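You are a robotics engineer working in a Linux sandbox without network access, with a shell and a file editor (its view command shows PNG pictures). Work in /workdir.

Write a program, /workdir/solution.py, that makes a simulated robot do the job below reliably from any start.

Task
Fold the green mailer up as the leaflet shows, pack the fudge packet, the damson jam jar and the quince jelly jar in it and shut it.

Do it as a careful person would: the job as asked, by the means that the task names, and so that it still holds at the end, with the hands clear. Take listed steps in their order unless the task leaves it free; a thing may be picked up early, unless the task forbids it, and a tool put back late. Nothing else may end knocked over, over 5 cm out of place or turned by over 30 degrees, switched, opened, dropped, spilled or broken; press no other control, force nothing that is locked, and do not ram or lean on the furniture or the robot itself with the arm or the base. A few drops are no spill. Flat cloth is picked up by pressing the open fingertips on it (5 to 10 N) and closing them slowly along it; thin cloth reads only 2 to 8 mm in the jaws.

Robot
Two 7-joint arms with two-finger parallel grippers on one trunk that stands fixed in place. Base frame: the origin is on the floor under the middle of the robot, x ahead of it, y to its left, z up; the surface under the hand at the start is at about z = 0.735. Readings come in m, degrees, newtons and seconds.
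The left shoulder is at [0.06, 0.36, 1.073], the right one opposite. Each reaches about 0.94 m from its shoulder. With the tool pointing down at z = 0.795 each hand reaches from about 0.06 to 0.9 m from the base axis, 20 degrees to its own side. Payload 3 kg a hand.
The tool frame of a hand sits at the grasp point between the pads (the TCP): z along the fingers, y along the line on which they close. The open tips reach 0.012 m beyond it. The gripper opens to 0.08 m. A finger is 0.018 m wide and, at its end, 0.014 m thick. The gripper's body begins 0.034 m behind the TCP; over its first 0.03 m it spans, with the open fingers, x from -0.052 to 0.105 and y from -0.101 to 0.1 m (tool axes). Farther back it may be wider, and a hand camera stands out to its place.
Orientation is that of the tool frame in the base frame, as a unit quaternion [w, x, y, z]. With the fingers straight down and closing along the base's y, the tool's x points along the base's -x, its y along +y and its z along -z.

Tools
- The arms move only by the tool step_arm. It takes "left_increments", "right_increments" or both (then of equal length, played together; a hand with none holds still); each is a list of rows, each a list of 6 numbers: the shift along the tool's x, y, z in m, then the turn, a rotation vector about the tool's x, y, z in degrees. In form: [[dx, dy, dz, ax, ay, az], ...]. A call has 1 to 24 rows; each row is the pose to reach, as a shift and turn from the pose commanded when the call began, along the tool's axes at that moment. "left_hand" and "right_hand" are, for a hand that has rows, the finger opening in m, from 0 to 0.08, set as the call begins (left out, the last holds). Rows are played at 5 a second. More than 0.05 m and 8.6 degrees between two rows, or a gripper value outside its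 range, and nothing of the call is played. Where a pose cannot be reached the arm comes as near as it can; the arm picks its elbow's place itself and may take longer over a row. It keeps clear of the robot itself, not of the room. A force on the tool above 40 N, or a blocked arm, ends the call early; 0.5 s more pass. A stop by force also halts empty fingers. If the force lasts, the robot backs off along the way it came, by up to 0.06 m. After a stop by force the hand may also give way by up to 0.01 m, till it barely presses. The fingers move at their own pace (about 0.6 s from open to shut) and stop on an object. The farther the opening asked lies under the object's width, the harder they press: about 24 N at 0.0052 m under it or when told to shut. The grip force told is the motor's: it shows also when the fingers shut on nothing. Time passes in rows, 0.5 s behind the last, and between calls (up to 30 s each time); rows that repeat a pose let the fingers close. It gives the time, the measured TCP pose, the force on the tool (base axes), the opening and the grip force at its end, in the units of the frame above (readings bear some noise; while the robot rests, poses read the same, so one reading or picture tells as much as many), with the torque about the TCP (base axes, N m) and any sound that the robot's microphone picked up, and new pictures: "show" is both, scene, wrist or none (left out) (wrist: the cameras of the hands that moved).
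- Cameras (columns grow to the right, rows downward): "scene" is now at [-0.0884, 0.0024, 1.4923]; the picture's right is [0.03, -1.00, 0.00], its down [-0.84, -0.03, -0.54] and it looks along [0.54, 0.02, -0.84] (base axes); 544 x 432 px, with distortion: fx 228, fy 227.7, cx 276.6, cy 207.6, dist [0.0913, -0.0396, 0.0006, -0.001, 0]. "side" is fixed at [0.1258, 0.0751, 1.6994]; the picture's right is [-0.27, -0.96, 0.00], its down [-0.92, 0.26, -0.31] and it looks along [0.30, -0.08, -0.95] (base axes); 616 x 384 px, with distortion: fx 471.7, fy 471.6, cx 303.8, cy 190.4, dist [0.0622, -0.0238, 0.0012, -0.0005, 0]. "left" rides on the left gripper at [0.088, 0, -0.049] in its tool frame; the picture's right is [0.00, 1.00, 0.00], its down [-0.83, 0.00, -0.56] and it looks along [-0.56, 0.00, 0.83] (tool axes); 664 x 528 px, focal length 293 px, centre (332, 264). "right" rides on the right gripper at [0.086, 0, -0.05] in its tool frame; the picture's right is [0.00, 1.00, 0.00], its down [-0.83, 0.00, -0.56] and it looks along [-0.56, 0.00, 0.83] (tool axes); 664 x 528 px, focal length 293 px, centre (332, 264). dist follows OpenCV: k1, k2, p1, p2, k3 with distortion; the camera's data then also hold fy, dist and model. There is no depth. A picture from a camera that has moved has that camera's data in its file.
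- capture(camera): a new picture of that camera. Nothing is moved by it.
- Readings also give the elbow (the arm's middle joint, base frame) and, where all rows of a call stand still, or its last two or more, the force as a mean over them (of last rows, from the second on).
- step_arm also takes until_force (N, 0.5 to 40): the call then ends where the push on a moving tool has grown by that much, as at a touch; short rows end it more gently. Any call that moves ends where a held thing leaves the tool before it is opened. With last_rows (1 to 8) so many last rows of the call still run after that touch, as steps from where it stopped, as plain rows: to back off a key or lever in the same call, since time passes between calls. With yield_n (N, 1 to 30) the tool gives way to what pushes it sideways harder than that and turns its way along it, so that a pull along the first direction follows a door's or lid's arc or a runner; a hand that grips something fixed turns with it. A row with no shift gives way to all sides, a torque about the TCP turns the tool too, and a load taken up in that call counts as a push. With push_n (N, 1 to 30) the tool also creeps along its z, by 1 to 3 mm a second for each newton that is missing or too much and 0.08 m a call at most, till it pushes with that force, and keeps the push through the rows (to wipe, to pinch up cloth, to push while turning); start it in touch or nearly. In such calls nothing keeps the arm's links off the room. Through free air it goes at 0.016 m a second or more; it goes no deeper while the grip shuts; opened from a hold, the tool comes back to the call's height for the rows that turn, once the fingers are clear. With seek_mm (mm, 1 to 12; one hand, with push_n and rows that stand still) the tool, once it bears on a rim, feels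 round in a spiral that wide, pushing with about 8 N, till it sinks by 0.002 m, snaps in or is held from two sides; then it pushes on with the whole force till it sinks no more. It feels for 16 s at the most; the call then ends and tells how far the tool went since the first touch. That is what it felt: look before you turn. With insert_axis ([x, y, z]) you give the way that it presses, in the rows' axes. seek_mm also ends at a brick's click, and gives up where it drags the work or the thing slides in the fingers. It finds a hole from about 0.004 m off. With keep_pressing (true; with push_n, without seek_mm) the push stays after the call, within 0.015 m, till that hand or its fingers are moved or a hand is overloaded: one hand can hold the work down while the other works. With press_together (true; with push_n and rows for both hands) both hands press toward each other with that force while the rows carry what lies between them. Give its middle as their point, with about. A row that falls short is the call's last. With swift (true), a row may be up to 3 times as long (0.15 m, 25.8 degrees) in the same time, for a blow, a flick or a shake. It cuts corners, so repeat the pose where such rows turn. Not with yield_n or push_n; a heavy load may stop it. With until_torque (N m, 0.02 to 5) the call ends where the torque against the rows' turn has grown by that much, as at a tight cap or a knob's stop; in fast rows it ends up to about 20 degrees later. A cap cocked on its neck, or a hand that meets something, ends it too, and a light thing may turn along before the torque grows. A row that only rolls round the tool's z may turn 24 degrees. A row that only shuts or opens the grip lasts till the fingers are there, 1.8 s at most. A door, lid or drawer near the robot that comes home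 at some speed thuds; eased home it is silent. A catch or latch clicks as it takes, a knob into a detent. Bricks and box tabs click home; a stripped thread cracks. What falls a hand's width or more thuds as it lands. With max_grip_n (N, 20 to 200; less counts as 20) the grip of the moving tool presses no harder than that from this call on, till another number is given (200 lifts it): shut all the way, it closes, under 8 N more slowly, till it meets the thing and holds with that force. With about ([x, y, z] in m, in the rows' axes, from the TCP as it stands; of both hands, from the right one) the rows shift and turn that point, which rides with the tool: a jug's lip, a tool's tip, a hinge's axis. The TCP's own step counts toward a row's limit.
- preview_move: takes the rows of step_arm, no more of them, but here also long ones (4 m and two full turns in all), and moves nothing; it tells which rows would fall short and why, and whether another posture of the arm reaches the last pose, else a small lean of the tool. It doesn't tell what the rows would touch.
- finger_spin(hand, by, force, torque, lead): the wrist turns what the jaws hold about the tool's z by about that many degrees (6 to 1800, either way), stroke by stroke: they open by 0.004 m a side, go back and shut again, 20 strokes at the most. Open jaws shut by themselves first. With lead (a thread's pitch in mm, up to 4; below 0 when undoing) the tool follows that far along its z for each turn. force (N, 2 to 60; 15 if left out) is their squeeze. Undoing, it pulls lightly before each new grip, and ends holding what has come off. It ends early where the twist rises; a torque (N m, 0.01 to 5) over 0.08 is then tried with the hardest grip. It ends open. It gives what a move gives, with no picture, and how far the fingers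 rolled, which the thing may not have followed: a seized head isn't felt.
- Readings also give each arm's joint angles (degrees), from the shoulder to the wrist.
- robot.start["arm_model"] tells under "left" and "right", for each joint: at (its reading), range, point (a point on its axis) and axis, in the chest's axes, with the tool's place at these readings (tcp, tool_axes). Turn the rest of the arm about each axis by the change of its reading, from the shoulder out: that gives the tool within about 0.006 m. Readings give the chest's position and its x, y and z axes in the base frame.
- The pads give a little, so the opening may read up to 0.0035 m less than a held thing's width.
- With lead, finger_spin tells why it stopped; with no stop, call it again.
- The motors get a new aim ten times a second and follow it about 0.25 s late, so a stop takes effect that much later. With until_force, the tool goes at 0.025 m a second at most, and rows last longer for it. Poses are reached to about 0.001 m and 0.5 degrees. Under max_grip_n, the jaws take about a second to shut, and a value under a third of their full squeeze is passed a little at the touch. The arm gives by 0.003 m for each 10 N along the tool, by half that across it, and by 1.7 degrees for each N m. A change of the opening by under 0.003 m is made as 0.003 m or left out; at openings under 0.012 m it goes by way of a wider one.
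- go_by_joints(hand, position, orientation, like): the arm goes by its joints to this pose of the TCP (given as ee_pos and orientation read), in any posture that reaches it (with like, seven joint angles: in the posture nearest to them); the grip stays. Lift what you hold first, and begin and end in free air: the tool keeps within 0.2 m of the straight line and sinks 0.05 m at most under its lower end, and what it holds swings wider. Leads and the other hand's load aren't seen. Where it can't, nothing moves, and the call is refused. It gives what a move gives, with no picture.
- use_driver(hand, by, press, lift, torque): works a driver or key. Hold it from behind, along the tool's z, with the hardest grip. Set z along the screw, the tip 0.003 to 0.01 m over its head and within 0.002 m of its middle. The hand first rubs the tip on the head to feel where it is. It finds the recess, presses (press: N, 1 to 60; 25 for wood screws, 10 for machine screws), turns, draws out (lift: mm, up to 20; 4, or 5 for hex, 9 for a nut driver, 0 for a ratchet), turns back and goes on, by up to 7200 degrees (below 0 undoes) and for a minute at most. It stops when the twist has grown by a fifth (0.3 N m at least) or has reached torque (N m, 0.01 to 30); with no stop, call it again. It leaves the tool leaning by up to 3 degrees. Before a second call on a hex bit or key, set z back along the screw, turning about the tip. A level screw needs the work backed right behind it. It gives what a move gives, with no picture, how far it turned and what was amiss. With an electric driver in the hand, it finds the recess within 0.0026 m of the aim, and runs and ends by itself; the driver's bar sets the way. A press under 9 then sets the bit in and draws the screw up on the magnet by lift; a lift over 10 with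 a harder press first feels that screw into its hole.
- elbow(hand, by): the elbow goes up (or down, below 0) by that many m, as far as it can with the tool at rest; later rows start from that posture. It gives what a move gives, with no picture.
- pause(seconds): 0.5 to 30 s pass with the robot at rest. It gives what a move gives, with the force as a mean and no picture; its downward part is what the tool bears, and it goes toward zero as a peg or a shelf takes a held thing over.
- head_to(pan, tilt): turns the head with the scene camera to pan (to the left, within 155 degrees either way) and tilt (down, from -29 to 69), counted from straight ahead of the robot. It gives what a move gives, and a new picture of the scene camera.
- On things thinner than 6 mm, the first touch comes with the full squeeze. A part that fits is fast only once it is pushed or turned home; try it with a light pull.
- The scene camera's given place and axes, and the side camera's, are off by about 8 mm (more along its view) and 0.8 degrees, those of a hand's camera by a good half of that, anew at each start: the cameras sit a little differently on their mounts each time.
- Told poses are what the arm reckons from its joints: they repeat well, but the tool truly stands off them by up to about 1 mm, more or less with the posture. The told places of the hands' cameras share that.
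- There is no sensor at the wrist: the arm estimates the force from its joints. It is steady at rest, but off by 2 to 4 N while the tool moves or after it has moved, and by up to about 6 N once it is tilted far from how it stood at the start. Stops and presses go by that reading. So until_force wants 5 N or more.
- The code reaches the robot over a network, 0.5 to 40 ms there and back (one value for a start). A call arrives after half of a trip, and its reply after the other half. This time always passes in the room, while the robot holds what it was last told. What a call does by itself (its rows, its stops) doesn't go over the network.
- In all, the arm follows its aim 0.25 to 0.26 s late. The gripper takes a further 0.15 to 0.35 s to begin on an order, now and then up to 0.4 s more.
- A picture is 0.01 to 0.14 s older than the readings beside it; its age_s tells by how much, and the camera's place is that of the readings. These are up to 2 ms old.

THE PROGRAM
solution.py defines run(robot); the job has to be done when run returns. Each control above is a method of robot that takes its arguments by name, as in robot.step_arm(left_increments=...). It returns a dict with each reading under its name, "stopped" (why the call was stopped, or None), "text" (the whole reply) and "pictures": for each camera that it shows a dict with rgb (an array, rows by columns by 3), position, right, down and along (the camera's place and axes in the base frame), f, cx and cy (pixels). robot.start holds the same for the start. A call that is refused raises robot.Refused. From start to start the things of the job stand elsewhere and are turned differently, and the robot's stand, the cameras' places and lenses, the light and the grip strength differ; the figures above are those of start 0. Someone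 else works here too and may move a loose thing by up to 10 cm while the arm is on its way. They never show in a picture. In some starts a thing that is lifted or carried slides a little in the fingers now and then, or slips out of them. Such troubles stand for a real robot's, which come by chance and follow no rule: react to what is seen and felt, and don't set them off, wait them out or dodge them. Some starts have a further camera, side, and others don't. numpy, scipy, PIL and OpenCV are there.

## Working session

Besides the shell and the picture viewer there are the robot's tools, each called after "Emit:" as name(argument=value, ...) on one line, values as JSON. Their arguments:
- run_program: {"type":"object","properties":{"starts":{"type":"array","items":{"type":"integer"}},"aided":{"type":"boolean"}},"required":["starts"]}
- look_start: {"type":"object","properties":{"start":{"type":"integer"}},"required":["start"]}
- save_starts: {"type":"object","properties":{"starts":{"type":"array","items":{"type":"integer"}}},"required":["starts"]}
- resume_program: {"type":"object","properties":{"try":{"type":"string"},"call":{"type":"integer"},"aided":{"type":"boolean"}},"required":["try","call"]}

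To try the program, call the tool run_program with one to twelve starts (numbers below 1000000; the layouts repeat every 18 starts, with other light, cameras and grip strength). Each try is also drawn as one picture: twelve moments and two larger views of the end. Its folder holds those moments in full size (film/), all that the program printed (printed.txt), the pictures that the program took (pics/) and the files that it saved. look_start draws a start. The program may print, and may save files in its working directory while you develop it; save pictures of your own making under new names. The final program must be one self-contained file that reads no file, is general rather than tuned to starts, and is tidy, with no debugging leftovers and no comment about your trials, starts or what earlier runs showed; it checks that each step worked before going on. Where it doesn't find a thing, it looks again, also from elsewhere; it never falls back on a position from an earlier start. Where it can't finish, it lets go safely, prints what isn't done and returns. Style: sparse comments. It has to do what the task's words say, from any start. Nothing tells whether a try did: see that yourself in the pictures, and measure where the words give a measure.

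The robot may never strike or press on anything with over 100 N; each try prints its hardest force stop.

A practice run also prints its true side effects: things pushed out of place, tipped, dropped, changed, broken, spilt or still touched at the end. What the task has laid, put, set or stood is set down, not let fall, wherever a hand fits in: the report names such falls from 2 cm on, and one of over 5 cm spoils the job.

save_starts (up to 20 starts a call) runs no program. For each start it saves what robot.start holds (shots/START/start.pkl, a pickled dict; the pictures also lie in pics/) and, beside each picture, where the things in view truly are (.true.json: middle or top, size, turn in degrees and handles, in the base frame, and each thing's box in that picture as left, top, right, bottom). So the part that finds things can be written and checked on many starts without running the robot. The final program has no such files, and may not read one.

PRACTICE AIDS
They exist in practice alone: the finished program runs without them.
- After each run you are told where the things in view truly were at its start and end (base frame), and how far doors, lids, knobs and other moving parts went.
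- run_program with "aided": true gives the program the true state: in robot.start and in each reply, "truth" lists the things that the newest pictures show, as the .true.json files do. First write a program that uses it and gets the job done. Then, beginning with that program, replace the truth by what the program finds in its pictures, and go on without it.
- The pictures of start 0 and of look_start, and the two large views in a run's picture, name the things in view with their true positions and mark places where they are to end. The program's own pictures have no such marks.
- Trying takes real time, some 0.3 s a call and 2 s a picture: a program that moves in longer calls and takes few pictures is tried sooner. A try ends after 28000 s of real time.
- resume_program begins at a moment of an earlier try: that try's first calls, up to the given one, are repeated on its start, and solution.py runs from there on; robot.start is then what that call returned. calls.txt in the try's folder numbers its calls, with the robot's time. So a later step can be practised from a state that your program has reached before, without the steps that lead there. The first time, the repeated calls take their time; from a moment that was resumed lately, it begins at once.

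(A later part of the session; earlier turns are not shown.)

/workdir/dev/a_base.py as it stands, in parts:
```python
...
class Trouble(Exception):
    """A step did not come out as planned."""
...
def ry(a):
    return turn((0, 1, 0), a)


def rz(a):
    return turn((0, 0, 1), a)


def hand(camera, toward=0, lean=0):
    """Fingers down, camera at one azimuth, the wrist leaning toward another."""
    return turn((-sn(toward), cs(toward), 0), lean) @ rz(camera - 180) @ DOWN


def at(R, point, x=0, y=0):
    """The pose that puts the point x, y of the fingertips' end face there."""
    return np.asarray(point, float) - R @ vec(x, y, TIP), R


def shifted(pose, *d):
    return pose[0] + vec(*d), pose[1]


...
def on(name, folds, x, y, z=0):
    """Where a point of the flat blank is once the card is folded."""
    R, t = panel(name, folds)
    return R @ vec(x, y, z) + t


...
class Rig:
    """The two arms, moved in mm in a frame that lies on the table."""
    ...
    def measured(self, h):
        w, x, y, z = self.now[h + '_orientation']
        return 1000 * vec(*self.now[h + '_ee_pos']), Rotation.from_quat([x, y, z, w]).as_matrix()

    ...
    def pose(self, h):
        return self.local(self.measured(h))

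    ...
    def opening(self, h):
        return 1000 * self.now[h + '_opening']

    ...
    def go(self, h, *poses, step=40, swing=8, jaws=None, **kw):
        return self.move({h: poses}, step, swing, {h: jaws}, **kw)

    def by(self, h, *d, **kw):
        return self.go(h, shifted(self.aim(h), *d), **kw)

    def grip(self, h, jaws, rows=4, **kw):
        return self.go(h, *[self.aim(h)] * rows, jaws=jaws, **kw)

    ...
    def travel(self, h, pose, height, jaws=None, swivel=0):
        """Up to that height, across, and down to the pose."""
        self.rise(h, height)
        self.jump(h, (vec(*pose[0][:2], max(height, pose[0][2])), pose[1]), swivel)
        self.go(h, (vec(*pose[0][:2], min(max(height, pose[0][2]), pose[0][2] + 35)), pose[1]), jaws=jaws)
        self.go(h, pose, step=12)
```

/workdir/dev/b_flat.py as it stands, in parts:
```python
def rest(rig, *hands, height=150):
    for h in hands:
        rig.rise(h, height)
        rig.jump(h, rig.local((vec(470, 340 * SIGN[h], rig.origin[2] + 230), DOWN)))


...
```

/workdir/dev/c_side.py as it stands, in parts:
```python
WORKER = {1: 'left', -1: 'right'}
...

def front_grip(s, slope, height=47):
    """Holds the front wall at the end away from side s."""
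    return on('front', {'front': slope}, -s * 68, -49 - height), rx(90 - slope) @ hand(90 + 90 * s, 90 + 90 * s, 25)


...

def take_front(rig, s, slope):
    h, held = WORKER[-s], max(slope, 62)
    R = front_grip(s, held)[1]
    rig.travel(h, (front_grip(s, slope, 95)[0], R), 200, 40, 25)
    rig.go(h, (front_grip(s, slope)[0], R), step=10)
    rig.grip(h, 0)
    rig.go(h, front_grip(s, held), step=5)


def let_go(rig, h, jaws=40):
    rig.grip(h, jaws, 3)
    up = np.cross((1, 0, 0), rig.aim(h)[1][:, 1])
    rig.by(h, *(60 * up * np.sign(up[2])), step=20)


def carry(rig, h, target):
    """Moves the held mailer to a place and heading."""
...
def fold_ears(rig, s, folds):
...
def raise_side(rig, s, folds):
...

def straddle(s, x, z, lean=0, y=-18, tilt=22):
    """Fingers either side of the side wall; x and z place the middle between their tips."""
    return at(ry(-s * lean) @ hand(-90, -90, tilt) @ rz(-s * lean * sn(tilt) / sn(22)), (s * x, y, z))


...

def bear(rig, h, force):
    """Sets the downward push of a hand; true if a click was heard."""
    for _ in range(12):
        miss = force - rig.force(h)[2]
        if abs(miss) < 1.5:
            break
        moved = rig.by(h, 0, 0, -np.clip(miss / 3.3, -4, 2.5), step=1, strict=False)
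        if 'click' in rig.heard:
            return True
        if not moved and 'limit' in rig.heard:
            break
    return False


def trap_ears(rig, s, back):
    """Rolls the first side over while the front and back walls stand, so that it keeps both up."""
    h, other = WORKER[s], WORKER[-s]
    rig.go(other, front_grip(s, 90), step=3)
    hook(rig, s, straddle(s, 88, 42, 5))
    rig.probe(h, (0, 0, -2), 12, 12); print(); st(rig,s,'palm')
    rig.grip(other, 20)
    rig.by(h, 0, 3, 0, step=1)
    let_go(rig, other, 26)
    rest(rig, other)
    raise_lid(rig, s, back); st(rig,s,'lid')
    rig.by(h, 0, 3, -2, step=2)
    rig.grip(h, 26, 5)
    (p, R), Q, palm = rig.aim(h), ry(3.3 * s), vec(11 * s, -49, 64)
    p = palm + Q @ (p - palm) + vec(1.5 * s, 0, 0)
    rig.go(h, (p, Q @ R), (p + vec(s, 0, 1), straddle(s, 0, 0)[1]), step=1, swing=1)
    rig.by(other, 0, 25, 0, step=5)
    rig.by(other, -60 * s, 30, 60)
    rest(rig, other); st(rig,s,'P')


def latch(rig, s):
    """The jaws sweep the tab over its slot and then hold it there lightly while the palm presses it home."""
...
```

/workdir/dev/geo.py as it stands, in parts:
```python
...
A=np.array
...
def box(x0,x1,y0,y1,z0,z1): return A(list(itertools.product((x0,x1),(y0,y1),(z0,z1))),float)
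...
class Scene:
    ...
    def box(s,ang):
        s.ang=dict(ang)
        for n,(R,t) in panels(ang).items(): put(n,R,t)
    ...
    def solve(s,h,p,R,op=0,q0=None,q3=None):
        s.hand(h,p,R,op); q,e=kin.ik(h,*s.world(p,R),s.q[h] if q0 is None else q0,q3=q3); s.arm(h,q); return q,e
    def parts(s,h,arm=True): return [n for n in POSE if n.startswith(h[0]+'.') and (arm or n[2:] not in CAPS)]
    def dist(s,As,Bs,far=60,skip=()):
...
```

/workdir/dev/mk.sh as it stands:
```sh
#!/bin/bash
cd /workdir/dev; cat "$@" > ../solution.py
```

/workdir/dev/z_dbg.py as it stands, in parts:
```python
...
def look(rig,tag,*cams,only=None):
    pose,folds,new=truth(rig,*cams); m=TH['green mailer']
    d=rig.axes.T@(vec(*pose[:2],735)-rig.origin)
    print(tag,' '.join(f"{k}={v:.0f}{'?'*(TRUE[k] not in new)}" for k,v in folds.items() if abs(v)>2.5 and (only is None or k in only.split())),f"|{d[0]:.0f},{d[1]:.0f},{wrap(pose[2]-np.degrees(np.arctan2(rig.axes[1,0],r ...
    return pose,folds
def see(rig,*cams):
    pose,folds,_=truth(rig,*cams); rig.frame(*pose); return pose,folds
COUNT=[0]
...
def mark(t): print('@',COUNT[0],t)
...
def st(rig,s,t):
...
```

```bash
cd /workdir/runs; cut -c1-230 107_start4/printed.txt | grep -v '^  [lr] p' | head -22
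```

```text
20 f88 b84 lnan o89.0 t87.7 tab=67.87,3.4 g=2.9 op20.4 [-84. -18.  40.] [ 7. -3. 10.] [-0.05  0.14  0.18] box-1,0,-0.4 T0 
28.195638588828423
up f88 b82 lnan o89.0 t87.0 tab=68.30,3.3 g=16.3 op19.5 [-85. -18.  40.] [10. -2. 13.] [-0.31  0.1   0.14] box-1,1,-0.2 T0 
  MSG stopped in row 6 (right hand): the held thing left the tool; the commanded pose is now the measured one
moved f88 b80 lnan o89.3 t72.3 tab=75.72,3.5 g=0.9 op17.5 [-87.  -2.  38.] [ 2. -3.  1.] [ 0.46  0.24 -0.06] box-0,-1,-0.1 T0 
@ 274 moved
shut f88 b80 lnan o90.1 t68.5 tab=84.63,3.1 g=35.8 op9.1 [-88.  -2.  38.] [-1. -2.  2.] [ 0.2   0.18 -0.1 ] box-0,-1,0.0 T0 
light f88 b80 lnan o90.1 t68.3 tab=84.53,3.1 g=3.3 op9.3 [-88.  -2.  38.] [-1. -0.  1.] [0.12 0.31 0.02] box0,-0,-0.2 T0 
  MSG the right forearm leant on something, up to 49 N | hardest press of base, trunk or arm so far: 48 N | stopped in row 2 (right hand): the arm was blocked; the commanded pose is now the measured one
34 f88 b78 lnan o90.4 t72.8 tab=83.34,2.6 g=7.1 op10.4 [-87.  -7.  35.] [-12.   7.  33.] [-0.26  0.21  0.16] box1,-2,0.9 T0 the right forearm leant on something, up to 23 N | hardest press of base, trunk or arm so far: 48 N
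  MSG the right forearm leant on something, up to 25 N | hardest press of base, trunk or arm so far: 48 N | stopped in row 3 (right hand): the force on the tool passed its limit at 44 N (the readings are from after the stop); the 
34 open f89 b78 lnan o90.2 t74.5 tab=74.07,3.2 g=1.2 op18.6 [-84. -13.  34.] [-3.  7. 33.] [-0.7  -0.04  0.05] box2,-3,0.1 T0 the right forearm leant on something, up to 4 N | hardest press of base, trunk or arm so far: 48 N
shut f88 b78 lnan o90.0 t67.9 tab=84.55,3.2 g=35.9 op9.1 [-85. -12.  36.] [-2. -1.  1.] [ 0.49  0.3  -0.3 ] box3,-1,-0.3 T0 the right forearm leant on something, up to 11 N | hardest press of base, trunk or arm so far: 48 N
light f88 b78 lnan o90.2 t66.1 tab=84.51,3.3 g=3.6 op9.5 [-85. -12.  36.] [-4. -0.  1.] [ 0.14  0.11 -0.09] box3,0,-0.9 T0 the right forearm leant on something, up to 14 N | hardest press of base, trunk or arm so far: 48 N
  MSG the right forearm leant on something, up to 12 N | hardest press of base, trunk or arm so far: 48 N | stopped in row 3 (right hand): the force on the tool passed its limit at 40 N (the readings are from after the stop); the 
34 f88 b80 lnan o90.3 t71.1 tab=83.29,2.8 g=6.3 op10.1 [-84. -14.  34.] [-8.  8. 34.] [-0.17  0.25 -0.14] box3,0,-0.5 T0 hardest press of base, trunk or arm so far: 48 N
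34 open f88 b80 lnan o90.4 t75.1 tab=83.27,2.3 g=0.0 op18.1 [-83. -15.  34.] [-5.  7. 33.] [-0.43 -0.04 -0.13] box3,0,-0.5 T0 the right forearm leant on something, up to 14 N | hardest press of base, trunk or arm so far: 48 N
shut f88 b80 lnan o90.1 t76.9 tab=84.56,2.1 g=35.9 op9.3 [-84. -15.  34.] [-3.  2. 22.] [-0.91  0.25 -0.26] box4,-0,-0.5 T0 the right forearm leant on something, up to 6 N | hardest press of base, trunk or arm so far: 48 N
light f88 b80 lnan o90.0 t77.6 tab=84.54,2.1 g=35.8 op9.3 [-84. -15.  34.] [-5.  1. 25.] [ 0.71  0.35 -0.16] box4,-0,-0.5 T0 the right forearm leant on something, up to 6 N | hardest press of base, trunk or arm so far: 48 N
  MSG the right forearm leant on something, up to 10 N | hardest press of base, trunk or arm so far: 48 N | stopped in row 2 (right hand): the force on the tool passed its limit at 44 N (the readings are from after the stop); the 
latched f88 b82 lnan o89.8 t80.1 tab=84.49,1.8 g=36.2 CLICK op9.3 [-85. -16.  34.] [-9. 12. 31.] [-0.57  0.34 -0.08] box3,-1,-0.2 T0 the right forearm leant on something, up to 4 N | heard: click | hardest press of base, trunk or 
@ 360 latched
```

View /workdir/runs/107_start4/film.png

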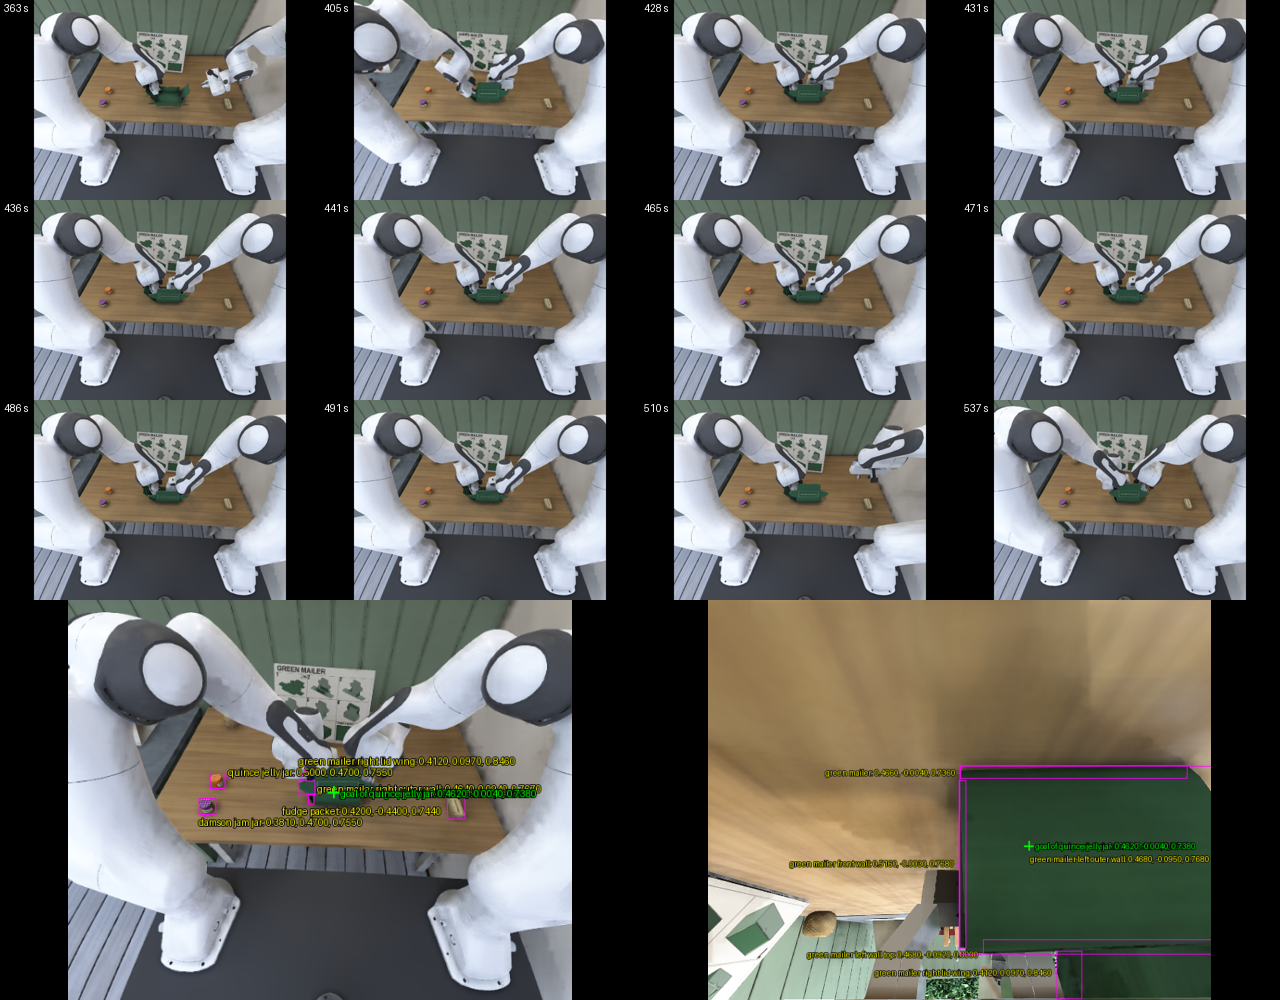

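```bash
cd /workdir/dev; cat t9.py; cat > t10.py <<'E'
from geo import *
exec(open('c_side.py').read())
for cx in (.43,.47,.51):
  s=Scene(cx,0,90)
  for back in (80,92):
    s.box(dict(front=88,back=back,outL=90,topL=70,inL=110,fearL=90,bearL=90))
    out=[]
    for tilt,y,z in((3,-14,23),(10,0,25),(10,-15,25),(16,0,27),(16,-10,27),(22,0,29),(22,10,29),(22,-18,29)):
        for sw in (25,):
            q,e=s.solve('right',*straddle(-1,87.4,z,0,y,tilt),10,q0=A([5,33,sw,122,-7,47,-147.]),q3=sw)
            d=s.dist(s.parts('right'),['lid','flap','wingL','back'])
            out.append(f'{tilt},{y}:{d[0]:.0f}{(d[1] or "")[1:]}')
    print(cx,back,*out)
E
python t10.py
```

```text
from geo import *
import types,sys
exec(open('c_side.py').read())
rig=Rig(types.SimpleNamespace(start=kin.ST))
def start(s,h,pose,op=0,sw=0):
    q=rig.posture(h,rig.world(pose),sw) or print('NOPOSTURE') or Q0[h]; s.q[h]=A(q,float); reach(s,h,pose,op)
for cx in (440,500):
 for tilt in (8,15,22):
  for swa in (12,35):
   s=Scene(cx/1000,0,90); rig.frame(cx,0,90); f={'front':90,'back':90,'outR':65,'fearR':90,'bearR':88,'fearL':90,'bearL':88,'outL':87,'topL':64,'inL':80}; s.box(f)
   start(s,'right',at(ry(5) @ hand(-90, -90, tilt), (-56, -30+(tilt-8)*.6, 25), y=-22),44,swa)
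   print(cx,tilt,swa,s.q['right'].round(),s.dist(s.parts('right'),['lid','flap','wingL','wingR']),s.dist(['r.cam','r.arm'],['front']))
0.43 80 3,-14:14.l6 10,0:10.l6 10,-15:14.l6 16,0:22.l6 16,-10:28.l6 22,0:35.plug 22,10:25.plug 22,-18:53.plug
0.43 92 3,-14:10.plug 10,0:2.plug 10,-15:8.l6 16,0:9.plug 16,-10:9.l6 22,0:14.l6 22,10:6.plug 22,-18:22.l6
0.47 80 3,-14:9.l6 10,0:9.l6 10,-15:13.l6 16,0:22.l6 16,-10:28.l6 22,0:35.plug 22,10:25.plug 22,-18:53.plug
0.47 92 3,-14:10.plug 10,0:2.plug 10,-15:7.l6 16,0:9.plug 16,-10:9.l6 22,0:14.l6 22,10:6.plug 22,-18:22.l6
0.51 80 3,-14:5.l6 10,0:8.l6 10,-15:12.l6 16,0:22.l6 16,-10:27.l6 22,0:35.plug 22,10:25.plug 22,-18:53.plug
0.51 92 3,-14:10.plug 10,0:2.plug 10,-15:6.l6 16,0:9.l6 16,-10:9.l6 22,0:14.l6 22,10:6.plug 22,-18:22.l6
```

```bash
cd /workdir/dev; python - <<'E'
c=open('c_side.py').read()
a=c.index('def straddle'); b=c.index('def bear')
c=c[:a]+'''def straddle(s, x, y, z, lean=0):
    """Fingers either side of the side wall; x, y, z place the middle between their tips."""
    return at(ry(-s * lean) @ hand(-90, -90, 22) @ rz(-s * lean), (s * x, y, z))


def hook(rig, s, y, z, lean=0):
    """The inner finger draws the inner wall over the ears and down."""
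    h = WORKER[s]
    rig.travel(h, straddle(s, 240, y, 86), 200, 64, 25)
    way = (195, 88), (155, 106), (129, 107), (112, 101), (102, 88), (98, 73), (94, 58), (88, 50)
    rig.go(h, *[straddle(s, a, y, b) for a, b in way], straddle(s, 87.7, y, z, lean), step=10)


'''+c[b:]
c=c.replace("hook(rig, s, straddle(s, 88, 42, 5))","hook(rig, s, -18, 42, 5)").replace("straddle(s, 0, 0)[1]","straddle(s, 0, 0, 0)[1]")
c=c.replace("    rest(rig, other); st(rig,s,'P')\n","""    rest(rig, other); st(rig,s,'P'); mark('P')
    take_front(rig, s, 82)
    rig.go(other, front_grip(s, 89), step=3)
    bear(rig, h, 9)
    rig.grip(h, 0, 6); st(rig,s,'first')
    rig.grip(h, 17, 6)
    z = rig.pose(h)[0][2] - straddle(s, 0, 0, 0)[0][2]
    rig.goal[h] = rig.measured(h)
    rig.go(h, straddle(s, 87.4, -15, z + 1.5), straddle(s, 87.4, -2, z + 1), step=3); st(rig,s,'moved')
""")
c+='''

def leave_side(rig, s):
    h = WORKER[s]
    rig.grip(h, 50)
    rig.by(h, 0, -20, 75, step=15)
    rest(rig, h)
'''
open('c_side.py','w').write(c)
E
cat > m7.py <<'E'
ONLY='front back outL topL inL fearL bearL outR topR inR fearR bearR'
def run(robot):
    rig=Rig(robot); COUNT[0]=111
    _,f=see(rig,'right','scene'); rig.grip('right',0)
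    carry(rig,'right',(470,0,90)); let_go(rig,'right'); _,f=see(rig,'right','scene')
    s=-1; A,B=WORKER[s],WORKER[-s]; rest(rig,A)
    take_front(rig,s,f['front']); _,f=see(rig,B,'scene'); mark('held')
    fold_ears(rig,s,f); raise_side(rig,s,f); _,f=see(rig,A,B,'scene'); mark('side')
    trap_ears(rig,s,f['back']); latch(rig,s); st(rig,s,'latched'); leave_side(rig,s); _,f=see(rig,A,B,'scene'); mark('one')
    s=1; A,B=B,A
    take_front(rig,s,f['front']); let_go(rig,A); rig.go(B,front_grip(s,89),step=3); rest(rig,A);  _,f=see(rig,"left","right","scene"); mark('handed')
    fold_ears(rig,s,f); raise_side(rig,s,f); _,f=see(rig,A,B,'scene'); mark('side')
    hook(rig,s,-2,31); st(rig,s,'hooked'); mark('hooked')
    latch(rig,s); st(rig,s,'latched'); mark('latched')
    leave_side(rig,s); let_go(rig,B); rest(rig,B); look(rig,'two','left','right','scene'); mark('two')
E
./mk.sh a_base.py z_dbg.py b_flat.py c_side.py m7.py
```

```text
(no output)
```

Emit:
resume_program(try="058_start4", call=111, aided=true)

```text
start 4: the program crashed; ended at 517 s after 246 calls; force stops 0; side effects: treat fudge broken; treat box front is still touched; treat box right front ear is still touched; treat box right inner is still touched; picture: runs/108_start4/film.png
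truly, at the start (base frame, m): green mailer middle [0.458, 0.042, 0.736], turned 40.0 degrees; fudge packet middle [0.344, -0.242, 0.744], turned 117.0 degrees; green mailer inside top [0.455, 0.046, 0.738], turned 40.0 degrees; damson jam jar middle [0.414, 0.286, 0.755], turned -87.0 degrees; quince jelly jar middle [0.563, 0.285, 0.755], turned -8.0 degrees; green mailer left front ear middle [0.424, -0.088, 0.736], turned to -0.0 degrees (shut 90.0, open 0.0); green mailer left outer wall middle [0.363, -0.036, 0.736], turned to -0.0 degrees (shut 90.0, open 0.0); green mailer left wall top middle [0.336, -0.058, 0.736], turned to -0.0 degrees (shut 90.0, open 0.0); green mailer left inner wall middle [0.31, -0.079, 0.736], turned to -0.0 degrees (shut 90.0, open 0.0); green mailer front wall middle [0.509, -0.019, 0.736], turned to 0.0 degrees (shut 90.0, open 0.0); green mailer right inner wall middle [0.605, 0.164, 0.736], turned to -0.0 degrees (shut 90.0, open 0.0); green mailer left back ear middle [0.324, 0.034, 0.736], turned to 0.0 degrees (shut 90.0, open 0.0); green mailer right wall top middle [0.579, 0.143, 0.736], turned to -0.0 degrees (shut 90.0, open 0.0); green mailer right lid wing middle [0.435, 0.23, 0.736], turned to 0.0 degrees (shut 90.0, open 0.0); green mailer right back ear middle [0.491, 0.173, 0.736], turned to 0.0 degrees (shut 90.0, open 0.0); green mailer back wall middle [0.406, 0.105, 0.736], turned to -0.0 degrees (shut 90.0, open 0.0)
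truly, at the end (base frame, m): green mailer middle [0.467, -0.004, 0.737], turned 88.0 degrees; fudge packet middle [0.42, -0.44, 0.744], turned -180.0 degrees; green mailer inside top [0.463, -0.003, 0.738], turned 88.0 degrees; damson jam jar middle [0.381, 0.47, 0.755], turned -87.0 degrees; quince jelly jar middle [0.5, 0.47, 0.755], turned -8.0 degrees; green mailer right front ear middle [0.498, 0.087, 0.767], turned to 79.7 degrees (shut 90.0, open 0.0); green mailer left front ear middle [0.493, -0.092, 0.767], turned to 89.4 degrees (shut 90.0, open 0.0); green mailer right back ear middle [0.438, 0.095, 0.767], turned to 60.0 degrees (shut 90.0, open 0.0); green mailer right outer wall middle [0.47, 0.119, 0.737], turned to -0.3 degrees (shut 90.0, open 0.0); green mailer left inner wall middle [0.465, -0.087, 0.77], turned to 94.2 degrees (shut 90.0, open 0.0); green mailer left wall top middle [0.465, -0.091, 0.8], turned to 85.1 degrees (shut 90.0, open 0.0); green mailer left outer wall middle [0.465, -0.095, 0.768], turned to 89.6 degrees (shut 90.0, open 0.0); green mailer front wall middle [0.517, -0.005, 0.768], turned to 89.2 degrees (shut 90.0, open 0.0); green mailer right inner wall middle [0.472, 0.157, 0.773], turned to 3.8 degrees (shut 90.0, open 0.0); green mailer right wall top middle [0.471, 0.151, 0.74], turned to 77.2 degrees (shut 90.0, open 0.0); green mailer left back ear middle [0.436, -0.09, 0.767], turned to 89.4 degrees (shut 90.0, open 0.0)
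truly, parts that move: green mailer left front ear turns from 90 (shut) to 0 (open) degrees: -0 at the start, -0 to 155.5 on the way, 89.4 at the end; green mailer left outer wall turns from 90 (shut) to 0 (open) degrees: -0 at the start, -0.3 to 112 on the way, 89.6 at the end; green mailer left wall top turns from 90 (shut) to 0 (open) degrees: -0 at the start, -0 to 85.3 on the way, 85.1 at the end; green mailer left inner wall turns from 90 (shut) to 0 (open) degrees: -0 at the start, -0 to 112.3 on the way, 94.2 at the end; green mailer front wall turns from 90 (shut) to 0 (open) degrees: 0 at the start, -14.4 to 104.9 on the way, 89.2 at the end; green mailer right inner wall turns from 90 (shut) to 0 (open) degrees: -0 at the start, -0 to 12 on the way, 3.8 at the end; green mailer left back ear turns from 90 (shut) to 0 (open) degrees: 0 at the start, 0 to 133.7 on the way, 89.4 at the end; green mailer right wall top turns from 90 (shut) to 0 (open) degrees: -0 at the start, -0 to 133.4 on the way, 77.2 at the end
 op9.6 [-88.  -9.  41.] [-9. -1. 21.] [-0.43  0.   -0.03] box0,2,-1.2 T0 
latched f88 b81 l1 o90.4 t79.4 tab=83.49,1.8 g=6.1 CLICK op10.0 [-87.  -9.  41.] [-11.   2.  32.] [-0.44  0.01  0.04] box0,2,-1.1 T0 heard: click
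@ 251 one
@ 265 handed
up front=89 back=88 fearL=89 bearL=89 outL=90 topL=85 inL=94 fearR=117 bearR=103 topR=133 inR=7 |-7,2,3.4 
@ 285 side
hooked f89 b86 l-2 o-1.4 t81.0 tab=165.27,69.7 g=0.0 op64.3 [87. -6. 43.] [-0. -0.  1.] [-0.04 -0.17  0.06] box0,0,-0.2 T1 
@ 293 hooked
shut f89 b88 l-2 o-1.4 t81.0 tab=165.27,69.7 g=35.7 op2.7 [87. -6. 43.] [-1. -0.  1.] [ 0.11 -0.2   0.04] box0,0,-0.1 T0 
light f89 b87 l-2 o-1.3 t80.7 tab=165.52,69.8 g=0.0 op9.6 [87. -6. 43.] [ 0. -0.  1.] [-0.01 -0.15  0.12] box0,0,-0.1 T0 
34 f89 b88 l-2 o-1.1 t80.5 tab=163.09,70.4 g=0.4 op9.6 [86. -9. 37.] [ 3.  6. 33.] [-1.05 -2.15  0.52] box-0,0,-0.2 T0 
34 open f89 b87 l-2 o-1.1 t79.6 tab=164.19,70.2 g=0.0 op17.6 [87. -9. 37.] [ 3.  6. 33.] [-1.16 -2.26  0.65] box0,0,-0.3 T0 
shut f89 b86 l-2 o-2.3 t80.8 tab=164.15,68.9 g=36.0 op2.9 [86. -9. 39.] [-1.  5. 28.] [-0.98 -1.74  0.55] box-0,0,-0.2 T1 
light f89 b88 l-2 o-0.9 t79.0 tab=164.69,70.3 g=0.6 op9.8 [88. -9. 38.] [ 2.  4. 25.] [-0.98 -2.05  0.55] box0,0,-0.2 T0 
34 f89 b88 l-2 o-0.6 t79.5 tab=163.60,70.8 g=0.5 op9.8 [87. -9. 36.] [ 3.  7. 34.] [-1.19 -2.66  0.48] box0,0,-0.2 T0 
34 open f89 b87 l-2 o-0.6 t79.2 tab=163.64,70.8 g=0.0 op17.9 [ 87. -10.  36.] [ 3.  5. 34.] [-1.16 -2.77  0.48] box0,0,-0.3 T0 
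shut f89 b86 l-2 o-2.1 t80.6 tab=163.72,69.2 g=36.0 op2.9 [ 85. -10.  38.] [-0.  6. 30.] [-0.99 -1.83  0.44] box-0,0,-0.3 T1 
light f89 b87 l-2 o-0.5 t77.5 tab=165.59,70.6 g=0.2 op9.9 [ 88. -10.  37.] [ 3.  4. 28.] [-1.06 -2.14  0.41] box-0,0,-0.3 T0 
34 f89 b88 l-2 o-0.2 t78.5 tab=164.01,71.2 g=0.2 op9.9 [ 87. -10.  36.] [ 4.  6. 34.] [-1.12 -2.5   0.49] box-0,0,-0.3 T0 
34 open f89 b88 l-2 o-0.3 t77.9 tab=164.86,71.0 g=0.2 op17.9 [ 87. -10.  36.] [ 4.  6. 35.] [-1.09 -2.52  0.53] box-0,0,-0.3 T0 
Traceback (most recent call last):
  File "solution.py", line 619, in run
    latch(rig,s); st(rig,s,'latched'); mark('latched')
    ~~~~~^^^^^^^
  File "solution.py", line 598, in latch
    raise Trouble('the tab did not click into its slot')
<run_path>.Trouble: the tab did not click into its slot
```

```bash
cd /workdir/dev; python - <<'E'
c=open('c_side.py').read()
a=c.index('def take_front'); b=c.index('def let_go')
c=c[:a]+'''def take_front(rig, s, slope):
    """Comes down leaning outward, so that the camera passes a side wall that stands."""
    h, held = WORKER[-s], max(slope, 62)
    first = np.clip(slope - 14, 62, 66)
    R = front_grip(s, first)[1]
    rig.travel(h, (front_grip(s, min(slope, first), 95)[0], R), 200, 54, 25)
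    rig.go(h, (front_grip(s, min(slope, first))[0], R), (front_grip(s, slope)[0], front_grip(s, held)[1]), step=10, swing=5)
    rig.grip(h, 0)
    rig.go(h, front_grip(s, held), step=5)


'''+c[b:]
open('c_side.py','w').write(c)
E
cat > m7.py <<'E'
ONLY='front back outL topL inL fearL bearL outR topR inR fearR bearR'
def run(robot):
    rig=Rig(robot); COUNT[0]=198; s=-1; A,B=WORKER[s],WORKER[-s]; _,f=see(rig,"left","right","scene")
    trap_ears(rig,s,f['back']); latch(rig,s); st(rig,s,'latched'); leave_side(rig,s); _,f=look(rig,'one',A,B,'scene'); see(rig,A,B,'scene'); mark('one')
    s=1; A,B=B,A
    take_front(rig,s,f['front']); let_go(rig,A); rig.go(B,front_grip(s,89),step=3); rest(rig,A);  _,f=look(rig,'handed',"left","right","scene"); see(rig,A,B,'scene'); mark('handed')
    hook(rig,s,-2,31); st(rig,s,'hooked'); mark('hooked')
    latch(rig,s); st(rig,s,'latched'); mark('latched')
    leave_side(rig,s); let_go(rig,B); rest(rig,B); look(rig,'two','left','right','scene'); mark('two')
E
./mk.sh a_base.py z_dbg.py b_flat.py c_side.py m7.py
```

```text
(no output)
```

Emit:
resume_program(try="066_start4", call=198, aided=true)

```text
start 4: the program crashed; ended at 528 s after 167 calls; force stops 2, the hardest at 46 N; side effects: treat fudge broken; treat box front is still touched; treat box right side is still touched; treat box right inner is still touched; treat box left inner is still touched; picture: runs/109_start4/film.png
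truly, at the start (base frame, m): green mailer middle [0.458, 0.042, 0.736], turned 40.0 degrees; fudge packet middle [0.344, -0.242, 0.744], turned 117.0 degrees; green mailer inside top [0.455, 0.046, 0.738], turned 40.0 degrees; damson jam jar middle [0.414, 0.286, 0.755], turned -87.0 degrees; quince jelly jar middle [0.563, 0.285, 0.755], turned -8.0 degrees; green mailer left front ear middle [0.424, -0.088, 0.736], turned to -0.0 degrees (shut 90.0, open 0.0); green mailer left outer wall middle [0.363, -0.036, 0.736], turned to -0.0 degrees (shut 90.0, open 0.0); green mailer left wall top middle [0.336, -0.058, 0.736], turned to -0.0 degrees (shut 90.0, open 0.0); green mailer left inner wall middle [0.31, -0.079, 0.736], turned to -0.0 degrees (shut 90.0, open 0.0); green mailer front wall middle [0.509, -0.019, 0.736], turned to 0.0 degrees (shut 90.0, open 0.0); green mailer right inner wall middle [0.605, 0.164, 0.736], turned to -0.0 degrees (shut 90.0, open 0.0); green mailer left back ear middle [0.324, 0.034, 0.736], turned to 0.0 degrees (shut 90.0, open 0.0); green mailer right wall top middle [0.579, 0.143, 0.736], turned to -0.0 degrees (shut 90.0, open 0.0); green mailer right lid wing middle [0.435, 0.23, 0.736], turned to 0.0 degrees (shut 90.0, open 0.0); green mailer right back ear middle [0.491, 0.173, 0.736], turned to 0.0 degrees (shut 90.0, open 0.0); green mailer back wall middle [0.406, 0.105, 0.736], turned to -0.0 degrees (shut 90.0, open 0.0)
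truly, at the end (base frame, m): green mailer middle [0.463, -0.004, 0.737], turned 91.0 degrees; fudge packet middle [0.42, -0.44, 0.744], turned -180.0 degrees; green mailer inside top [0.459, -0.004, 0.738], turned 91.0 degrees; damson jam jar middle [0.381, 0.47, 0.755], turned -87.0 degrees; quince jelly jar middle [0.5, 0.47, 0.755], turned -8.0 degrees; green mailer right inner wall middle [0.462, 0.08, 0.771], turned to 107.5 degrees (shut 90.0, open 0.0); green mailer right outer wall middle [0.462, 0.087, 0.768], turned to 90.0 degrees (shut 90.0, open 0.0); green mailer right wall top middle [0.462, 0.083, 0.801], turned to 72.7 degrees (shut 90.0, open 0.0); green mailer right front ear middle [0.491, 0.084, 0.767], turned to 89.5 degrees (shut 90.0, open 0.0); green mailer left front ear middle [0.493, -0.091, 0.767], turned to 89.4 degrees (shut 90.0, open 0.0); green mailer right back ear middle [0.433, 0.083, 0.767], turned to 89.5 degrees (shut 90.0, open 0.0); green mailer left inner wall middle [0.465, -0.088, 0.77], turned to 100.1 degrees (shut 90.0, open 0.0); green mailer left wall top middle [0.465, -0.092, 0.8], turned to 79.1 degrees (shut 90.0, open 0.0); green mailer left outer wall middle [0.465, -0.095, 0.768], turned to 89.6 degrees (shut 90.0, open 0.0); green mailer front wall middle [0.513, -0.003, 0.768], turned to 88.5 degrees (shut 90.0, open 0.0); green mailer left back ear middle [0.436, -0.092, 0.767], turned to 89.4 degrees (shut 90.0, open 0.0)
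truly, parts that move: green mailer left front ear turns from 90 (shut) to 0 (open) degrees: -0 at the start, -0 to 156.1 on the way, 89.4 at the end; green mailer left outer wall turns from 90 (shut) to 0 (open) degrees: -0 at the start, -0.3 to 112.2 on the way, 89.6 at the end; green mailer left wall top turns from 90 (shut) to 0 (open) degrees: -0 at the start, -0.1 to 81.4 on the way, 79.1 at the end; green mailer left inner wall turns from 90 (shut) to 0 (open) degrees: -0 at the start, -0 to 112.5 on the way, 100.1 at the end; green mailer front wall turns from 90 (shut) to 0 (open) degrees: 0 at the start, -14.4 to 104.9 on the way, 88.5 at the end; green mailer right inner wall turns from 90 (shut) to 0 (open) degrees: -0 at the start, -0 to 110.9 on the way, 107.5 at the end; green mailer left back ear turns from 90 (shut) to 0 (open) degrees: 0 at the start, 0 to 135.8 on the way, 89.4 at the end; green mailer right wall top turns from 90 (shut) to 0 (open) degrees: -0 at the start, -0.1 to 99.2 on the way, 72.7 at the end
=[  2  34  27 123  -6  44 -146]
34 f88 b80 l1 o90.4 t67.8 tab=84.54,3.1 g=30.8 op9.2 [-88. -12.  42.] [-8. 10. 35.] [0.16 0.39 0.28] box-0,2,-0.2 T0 
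34 open f88 b79 l1 o90.4 t74.4 tab=73.74,3.2 g=0.4 op18.1 [-87. -14.  39.] [-2.  7. 34.] [-0.89  0.14 -0.06] box-1,2,0.2 T0 
shut f88 b80 l1 o90.3 t70.5 tab=84.54,2.9 g=36.3 op9.2 [-89. -14.  40.] [-5.  3. 19.] [-0.7   0.37  0.33] box-1,1,0.0 T0 
light f88 b80 l1 o90.3 t70.6 tab=84.54,2.8 g=35.9 op9.2 [-88. -14.  40.] [-4.  3. 19.] [-0.68  0.41  0.36] box-1,1,0.0 T0 
34 f88 b80 l1 o90.4 t71.0 tab=84.52,2.8 g=35.7 op9.3 [-88. -15.  40.] [-5.  5. 33.] [0.27 0.65 0.43] box-1,1,0.0 T0 
latched f88 b80 l1 o90.4 t79.4 tab=83.27,1.8 g=0.2 CLICK op18.3 [-87. -16.  39.] [-3.  5. 29.] [-0.62  0.15 -0.01] box-1,1,0.4 T0 heard: click
one front=88 back=87 fearL=89 bearL=90? outL=90? topL=79? inL=101 fearR=83 bearR=82 outR=44 |-3,1,0.3 
@ 335 one
handed front=88 back=87 fearL=89 bearL=89 outL=90 topL=78 inL=101 fearR=85 bearR=84 outR=44? |-2,2,0.1 
@ 352 handed
hooked f88 b88 l-1 o90.3 t99.2 tab=44.91,12.7 g=0.1 op64.0 [87. -7. 44.] [-1.  0.  2.] [-0.08  0.16  0.09] box0,-0,-0.2 T0 
@ 359 hooked
shut f88 b88 l-1 o90.1 t69.2 tab=84.60,3.0 g=35.3 op9.2 [87. -6. 44.] [1. 3. 9.] [-0.44 -0.15 -0.38] box-0,-0,-0.2 T0 
  MSG stopped in row 5 (right hand): the force on the tool passed its limit at 40 N (the readings are from after the stop); the commanded pose is now the measured one
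  l p=[88 -6 44] F=[1 1 0] o=9 q=[  5  33  25 124  -4  46 -147]
  r p=[-66 -50 50] F=[ 0 -1 2] o=3 q=[ -2 32 32 132 33 11 -97]
Traceback (most recent call last):
  File "solution.py", line 615, in run
    latch(rig,s); st(rig,s,'latched'); mark('latched')
    ~~~~~^^^^^^^
  File "solution.py", line 589, in latch
    rig.grip(h, 9, 8)
    ~~~~~~~~^^^^^^^^^
  File "solution.py", line 200, in grip
    return self.go(h, *[self.aim(h)] * rows, jaws=jaws, **kw)
           ~~~~~~~^^^^^^^^^^^^^^^^^^^^^^^^^^^^^^^^^^^^^^^^^^^
  File "solution.py", line 194, in go
    return self.move({h: poses}, step, swing, {h: jaws}, **kw)
           ~~~~~~~~~^^^^^^^^^^^^^^^^^^^^^^^^^^^^^^^^^^^^^^^^^^
  File "solution.py", line 187, in move
    raise Trouble('a pose is out of reach' if short else 'the arm met something')
<run_path>.Trouble: the arm met something
```

```bash
cd /workdir/runs; cut -c1-200 109_start4/printed.txt | grep -v '^  [lr] p' | head -18
```

```text
   probe 1.2   probe 2.4   probe 3.5   probe 5.5   probe 6.4   probe 10.2   probe 13.8
palm f89 b50 lnan o87.0 t62.9 tab=50.43,16.3 g=0.1 op63.3 [-86. -24.  43.] [ 2.  7. 18.] [-0.52 -0.39  0.42] box-1,-1,0.8 T0 
lid f86 b91 l7 o87.0 t60.4 tab=49.96,17.1 g=0.6 op63.6 [-86. -24.  43.] [ 2. -2. 12.] [-0.18 -0.57 -0.23] box-2,1,0.1 T0 
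P f82 b91 l1 o88.7 t76.1 tab=65.76,5.6 g=0.4 op25.7 [-86. -22.  40.] [ 4. -3. 18.] [-0.15  0.46  0.03] box-2,1,-0.5 T0 
@ 242 P
first f88 b82 l1 o89.1 t77.4 tab=73.58,3.3 g=35.7 op15.9 [-88. -20.  39.] [-2. -1.  9.] [-0.05  0.39  0.25] box-2,3,-0.9 T0 
moved f87 b79 l1 o90.3 t70.2 tab=72.90,3.9 g=1.2 op17.3 [-86.  -9.  41.] [ 2. -9.  8.] [0.28 0.2  0.05] box-1,8,-3.4 T0 
shut f86 b80 l1 o90.3 t69.1 tab=84.49,3.0 g=35.9 op9.3 [-88.  -8.  41.] [-3. -6. 10.] [ 0.51  0.37 -0.29] box0,9,-3.4 T0 
light f87 b80 l1 o90.1 t69.4 tab=84.37,3.0 g=3.2 op9.3 [-89. -10.  42.] [-2. -3.  4.] [ 0.11  0.09 -0.09] box-1,6,-2.4 T0 
34 f87 b80 l1 o90.4 t75.6 tab=83.37,2.3 g=7.0 op10.4 [-88. -10.  41.] [-11.  -2.  34.] [-0.34  0.26 -0.19] box-0,6,-2.3 T0 
  MSG stopped in row 3 (right hand): the force on the tool passed its limit at 46 N (the readings are from after the stop); the commanded pose is now the measured one
34 open f87 b80 l1 o89.1 t73.5 tab=71.19,4.2 g=0.6 op18.6 [-86. -12.  41.] [ 1. -1.  4.] [ 0.11  0.22 -0.03] box-2,2,-0.1 T0 stopped in row 3 (right hand): the force on the tool passed its limit at 46
shut f88 b80 l1 o90.2 t68.3 tab=84.52,3.1 g=31.2 op9.2 [-88. -12.  42.] [-3. -0.  3.] [0.13 0.29 0.21] box0,1,-0.6 T0 
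light f88 b79 l1 o90.3 t68.0 tab=84.42,3.1 g=30.9 op9.2 [-88. -12.  42.] [-4.  1.  4.] [0.07 0.41 0.24] box0,1,-0.6 T0 
  MSG stopped in row 3 (right hand): the held thing left the tool; the commanded pose is now the measured one
34 f88 b80 l1 o90.4 t67.8 tab=84.54,3.1 g=30.8 op9.2 [-88. -12.  42.] [-8. 10. 35.] [0.16 0.39 0.28] box-0,2,-0.2 T0 
34 open f88 b79 l1 o90.4 t74.4 tab=73.74,3.2 g=0.4 op18.1 [-87. -14.  39.] [-2.  7. 34.] [-0.89  0.14 -0.06] box-1,2,0.2 T0 
shut f88 b80 l1 o90.3 t70.5 tab=84.54,2.9 g=36.3 op9.2 [-89. -14.  40.] [-5.  3. 19.] [-0.7   0.37  0.33] box-1,1,0.0 T0 
```

```bash
cd /workdir/dev; python - <<'E'
c=open('c_side.py').read()
a=c.index("    take_front(rig, s, 82)"); b=c.index('def leave_side')
c=c[:a]+'''    bear(rig, h, 7)


def latch(rig, s):
    """The jaws sweep the tab over its slot and then hold it there lightly while the palm presses it home."""
    h = WORKER[s]

    def loosen(jaws):
        rig.grip(h, jaws, 8)
        rig.goal[h] = rig.measured(h)

    for _ in range(5):
        rig.grip(h, 0, 6); st(rig,s,'shut')
        if rig.opening(h) > 11:
            loosen(rig.opening(h) + 4)
            rig.by(h, 0, 0, 1); st(rig,s,'jam')
            continue
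        for more in (.2, .6, 1):
            loosen(rig.opening(h) + more); st(rig,s,'light')
            if rig.now[h + '_grip_force'] < 12:
                break
        if bear(rig, h, 30):
            return
        st(rig,s,'30')
        loosen(20); st(rig,s,'open')
        if rig.pose(h)[0][1] < -10:
            rig.by(h, 0, 0, 3.5, step=2)
            rig.by(h, 0, 18, 0, step=8); st(rig,s,'shifted')
        if bear(rig, h, 37):
            return
        st(rig,s,'37')
        rig.go(h, shifted(rig.pose(h), 0, 0, 3), step=2)
    raise Trouble('the tab did not click into its slot')


'''+c[b:]
c=c.replace('''def front_grip(s, slope, height=47):
    """Holds the front wall at the end away from side s."""
    return on('front', {'front': slope}, -s * 68, -49 - height)''','''def front_grip(s, slope, height=47):
    """Holds the front wall at the end away from side s."""
    return on('front', {'front': slope}, -s * (68 if s < 0 else 56), -49 - height)''')
open('c_side.py','w').write(c)
E
cat > m7.py <<'E'
ONLY='front back outL topL inL fearL bearL outR topR inR fearR bearR'
def run(robot):
    rig=Rig(robot); COUNT[0]=242; s=-1; A,B=WORKER[s],WORKER[-s]; _,f=see(rig,"left","right","scene")
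    bear(rig,A,7); latch(rig,s); st(rig,s,'latched'); leave_side(rig,s); _,f=look(rig,'one',A,B,'scene'); see(rig,A,B,'scene'); mark('one')
    s=1; A,B=B,A
    take_front(rig,s,f['front']); rig.go(B,front_grip(s,89),step=3);  _,f=look(rig,'handed',"left","right","scene"); see(rig,A,B,'scene'); mark('handed')
    hook(rig,s,-2,31); rig.grip(A,26); let_go(rig,B,26); rest(rig,B); st(rig,s,'hooked'); mark('hooked')
    latch(rig,s); st(rig,s,'latched'); mark('latched')
    leave_side(rig,s); look(rig,'two','left','right','scene'); mark('two')
E
./mk.sh a_base.py z_dbg.py b_flat.py c_side.py m7.py
```

```text
(no output)
```

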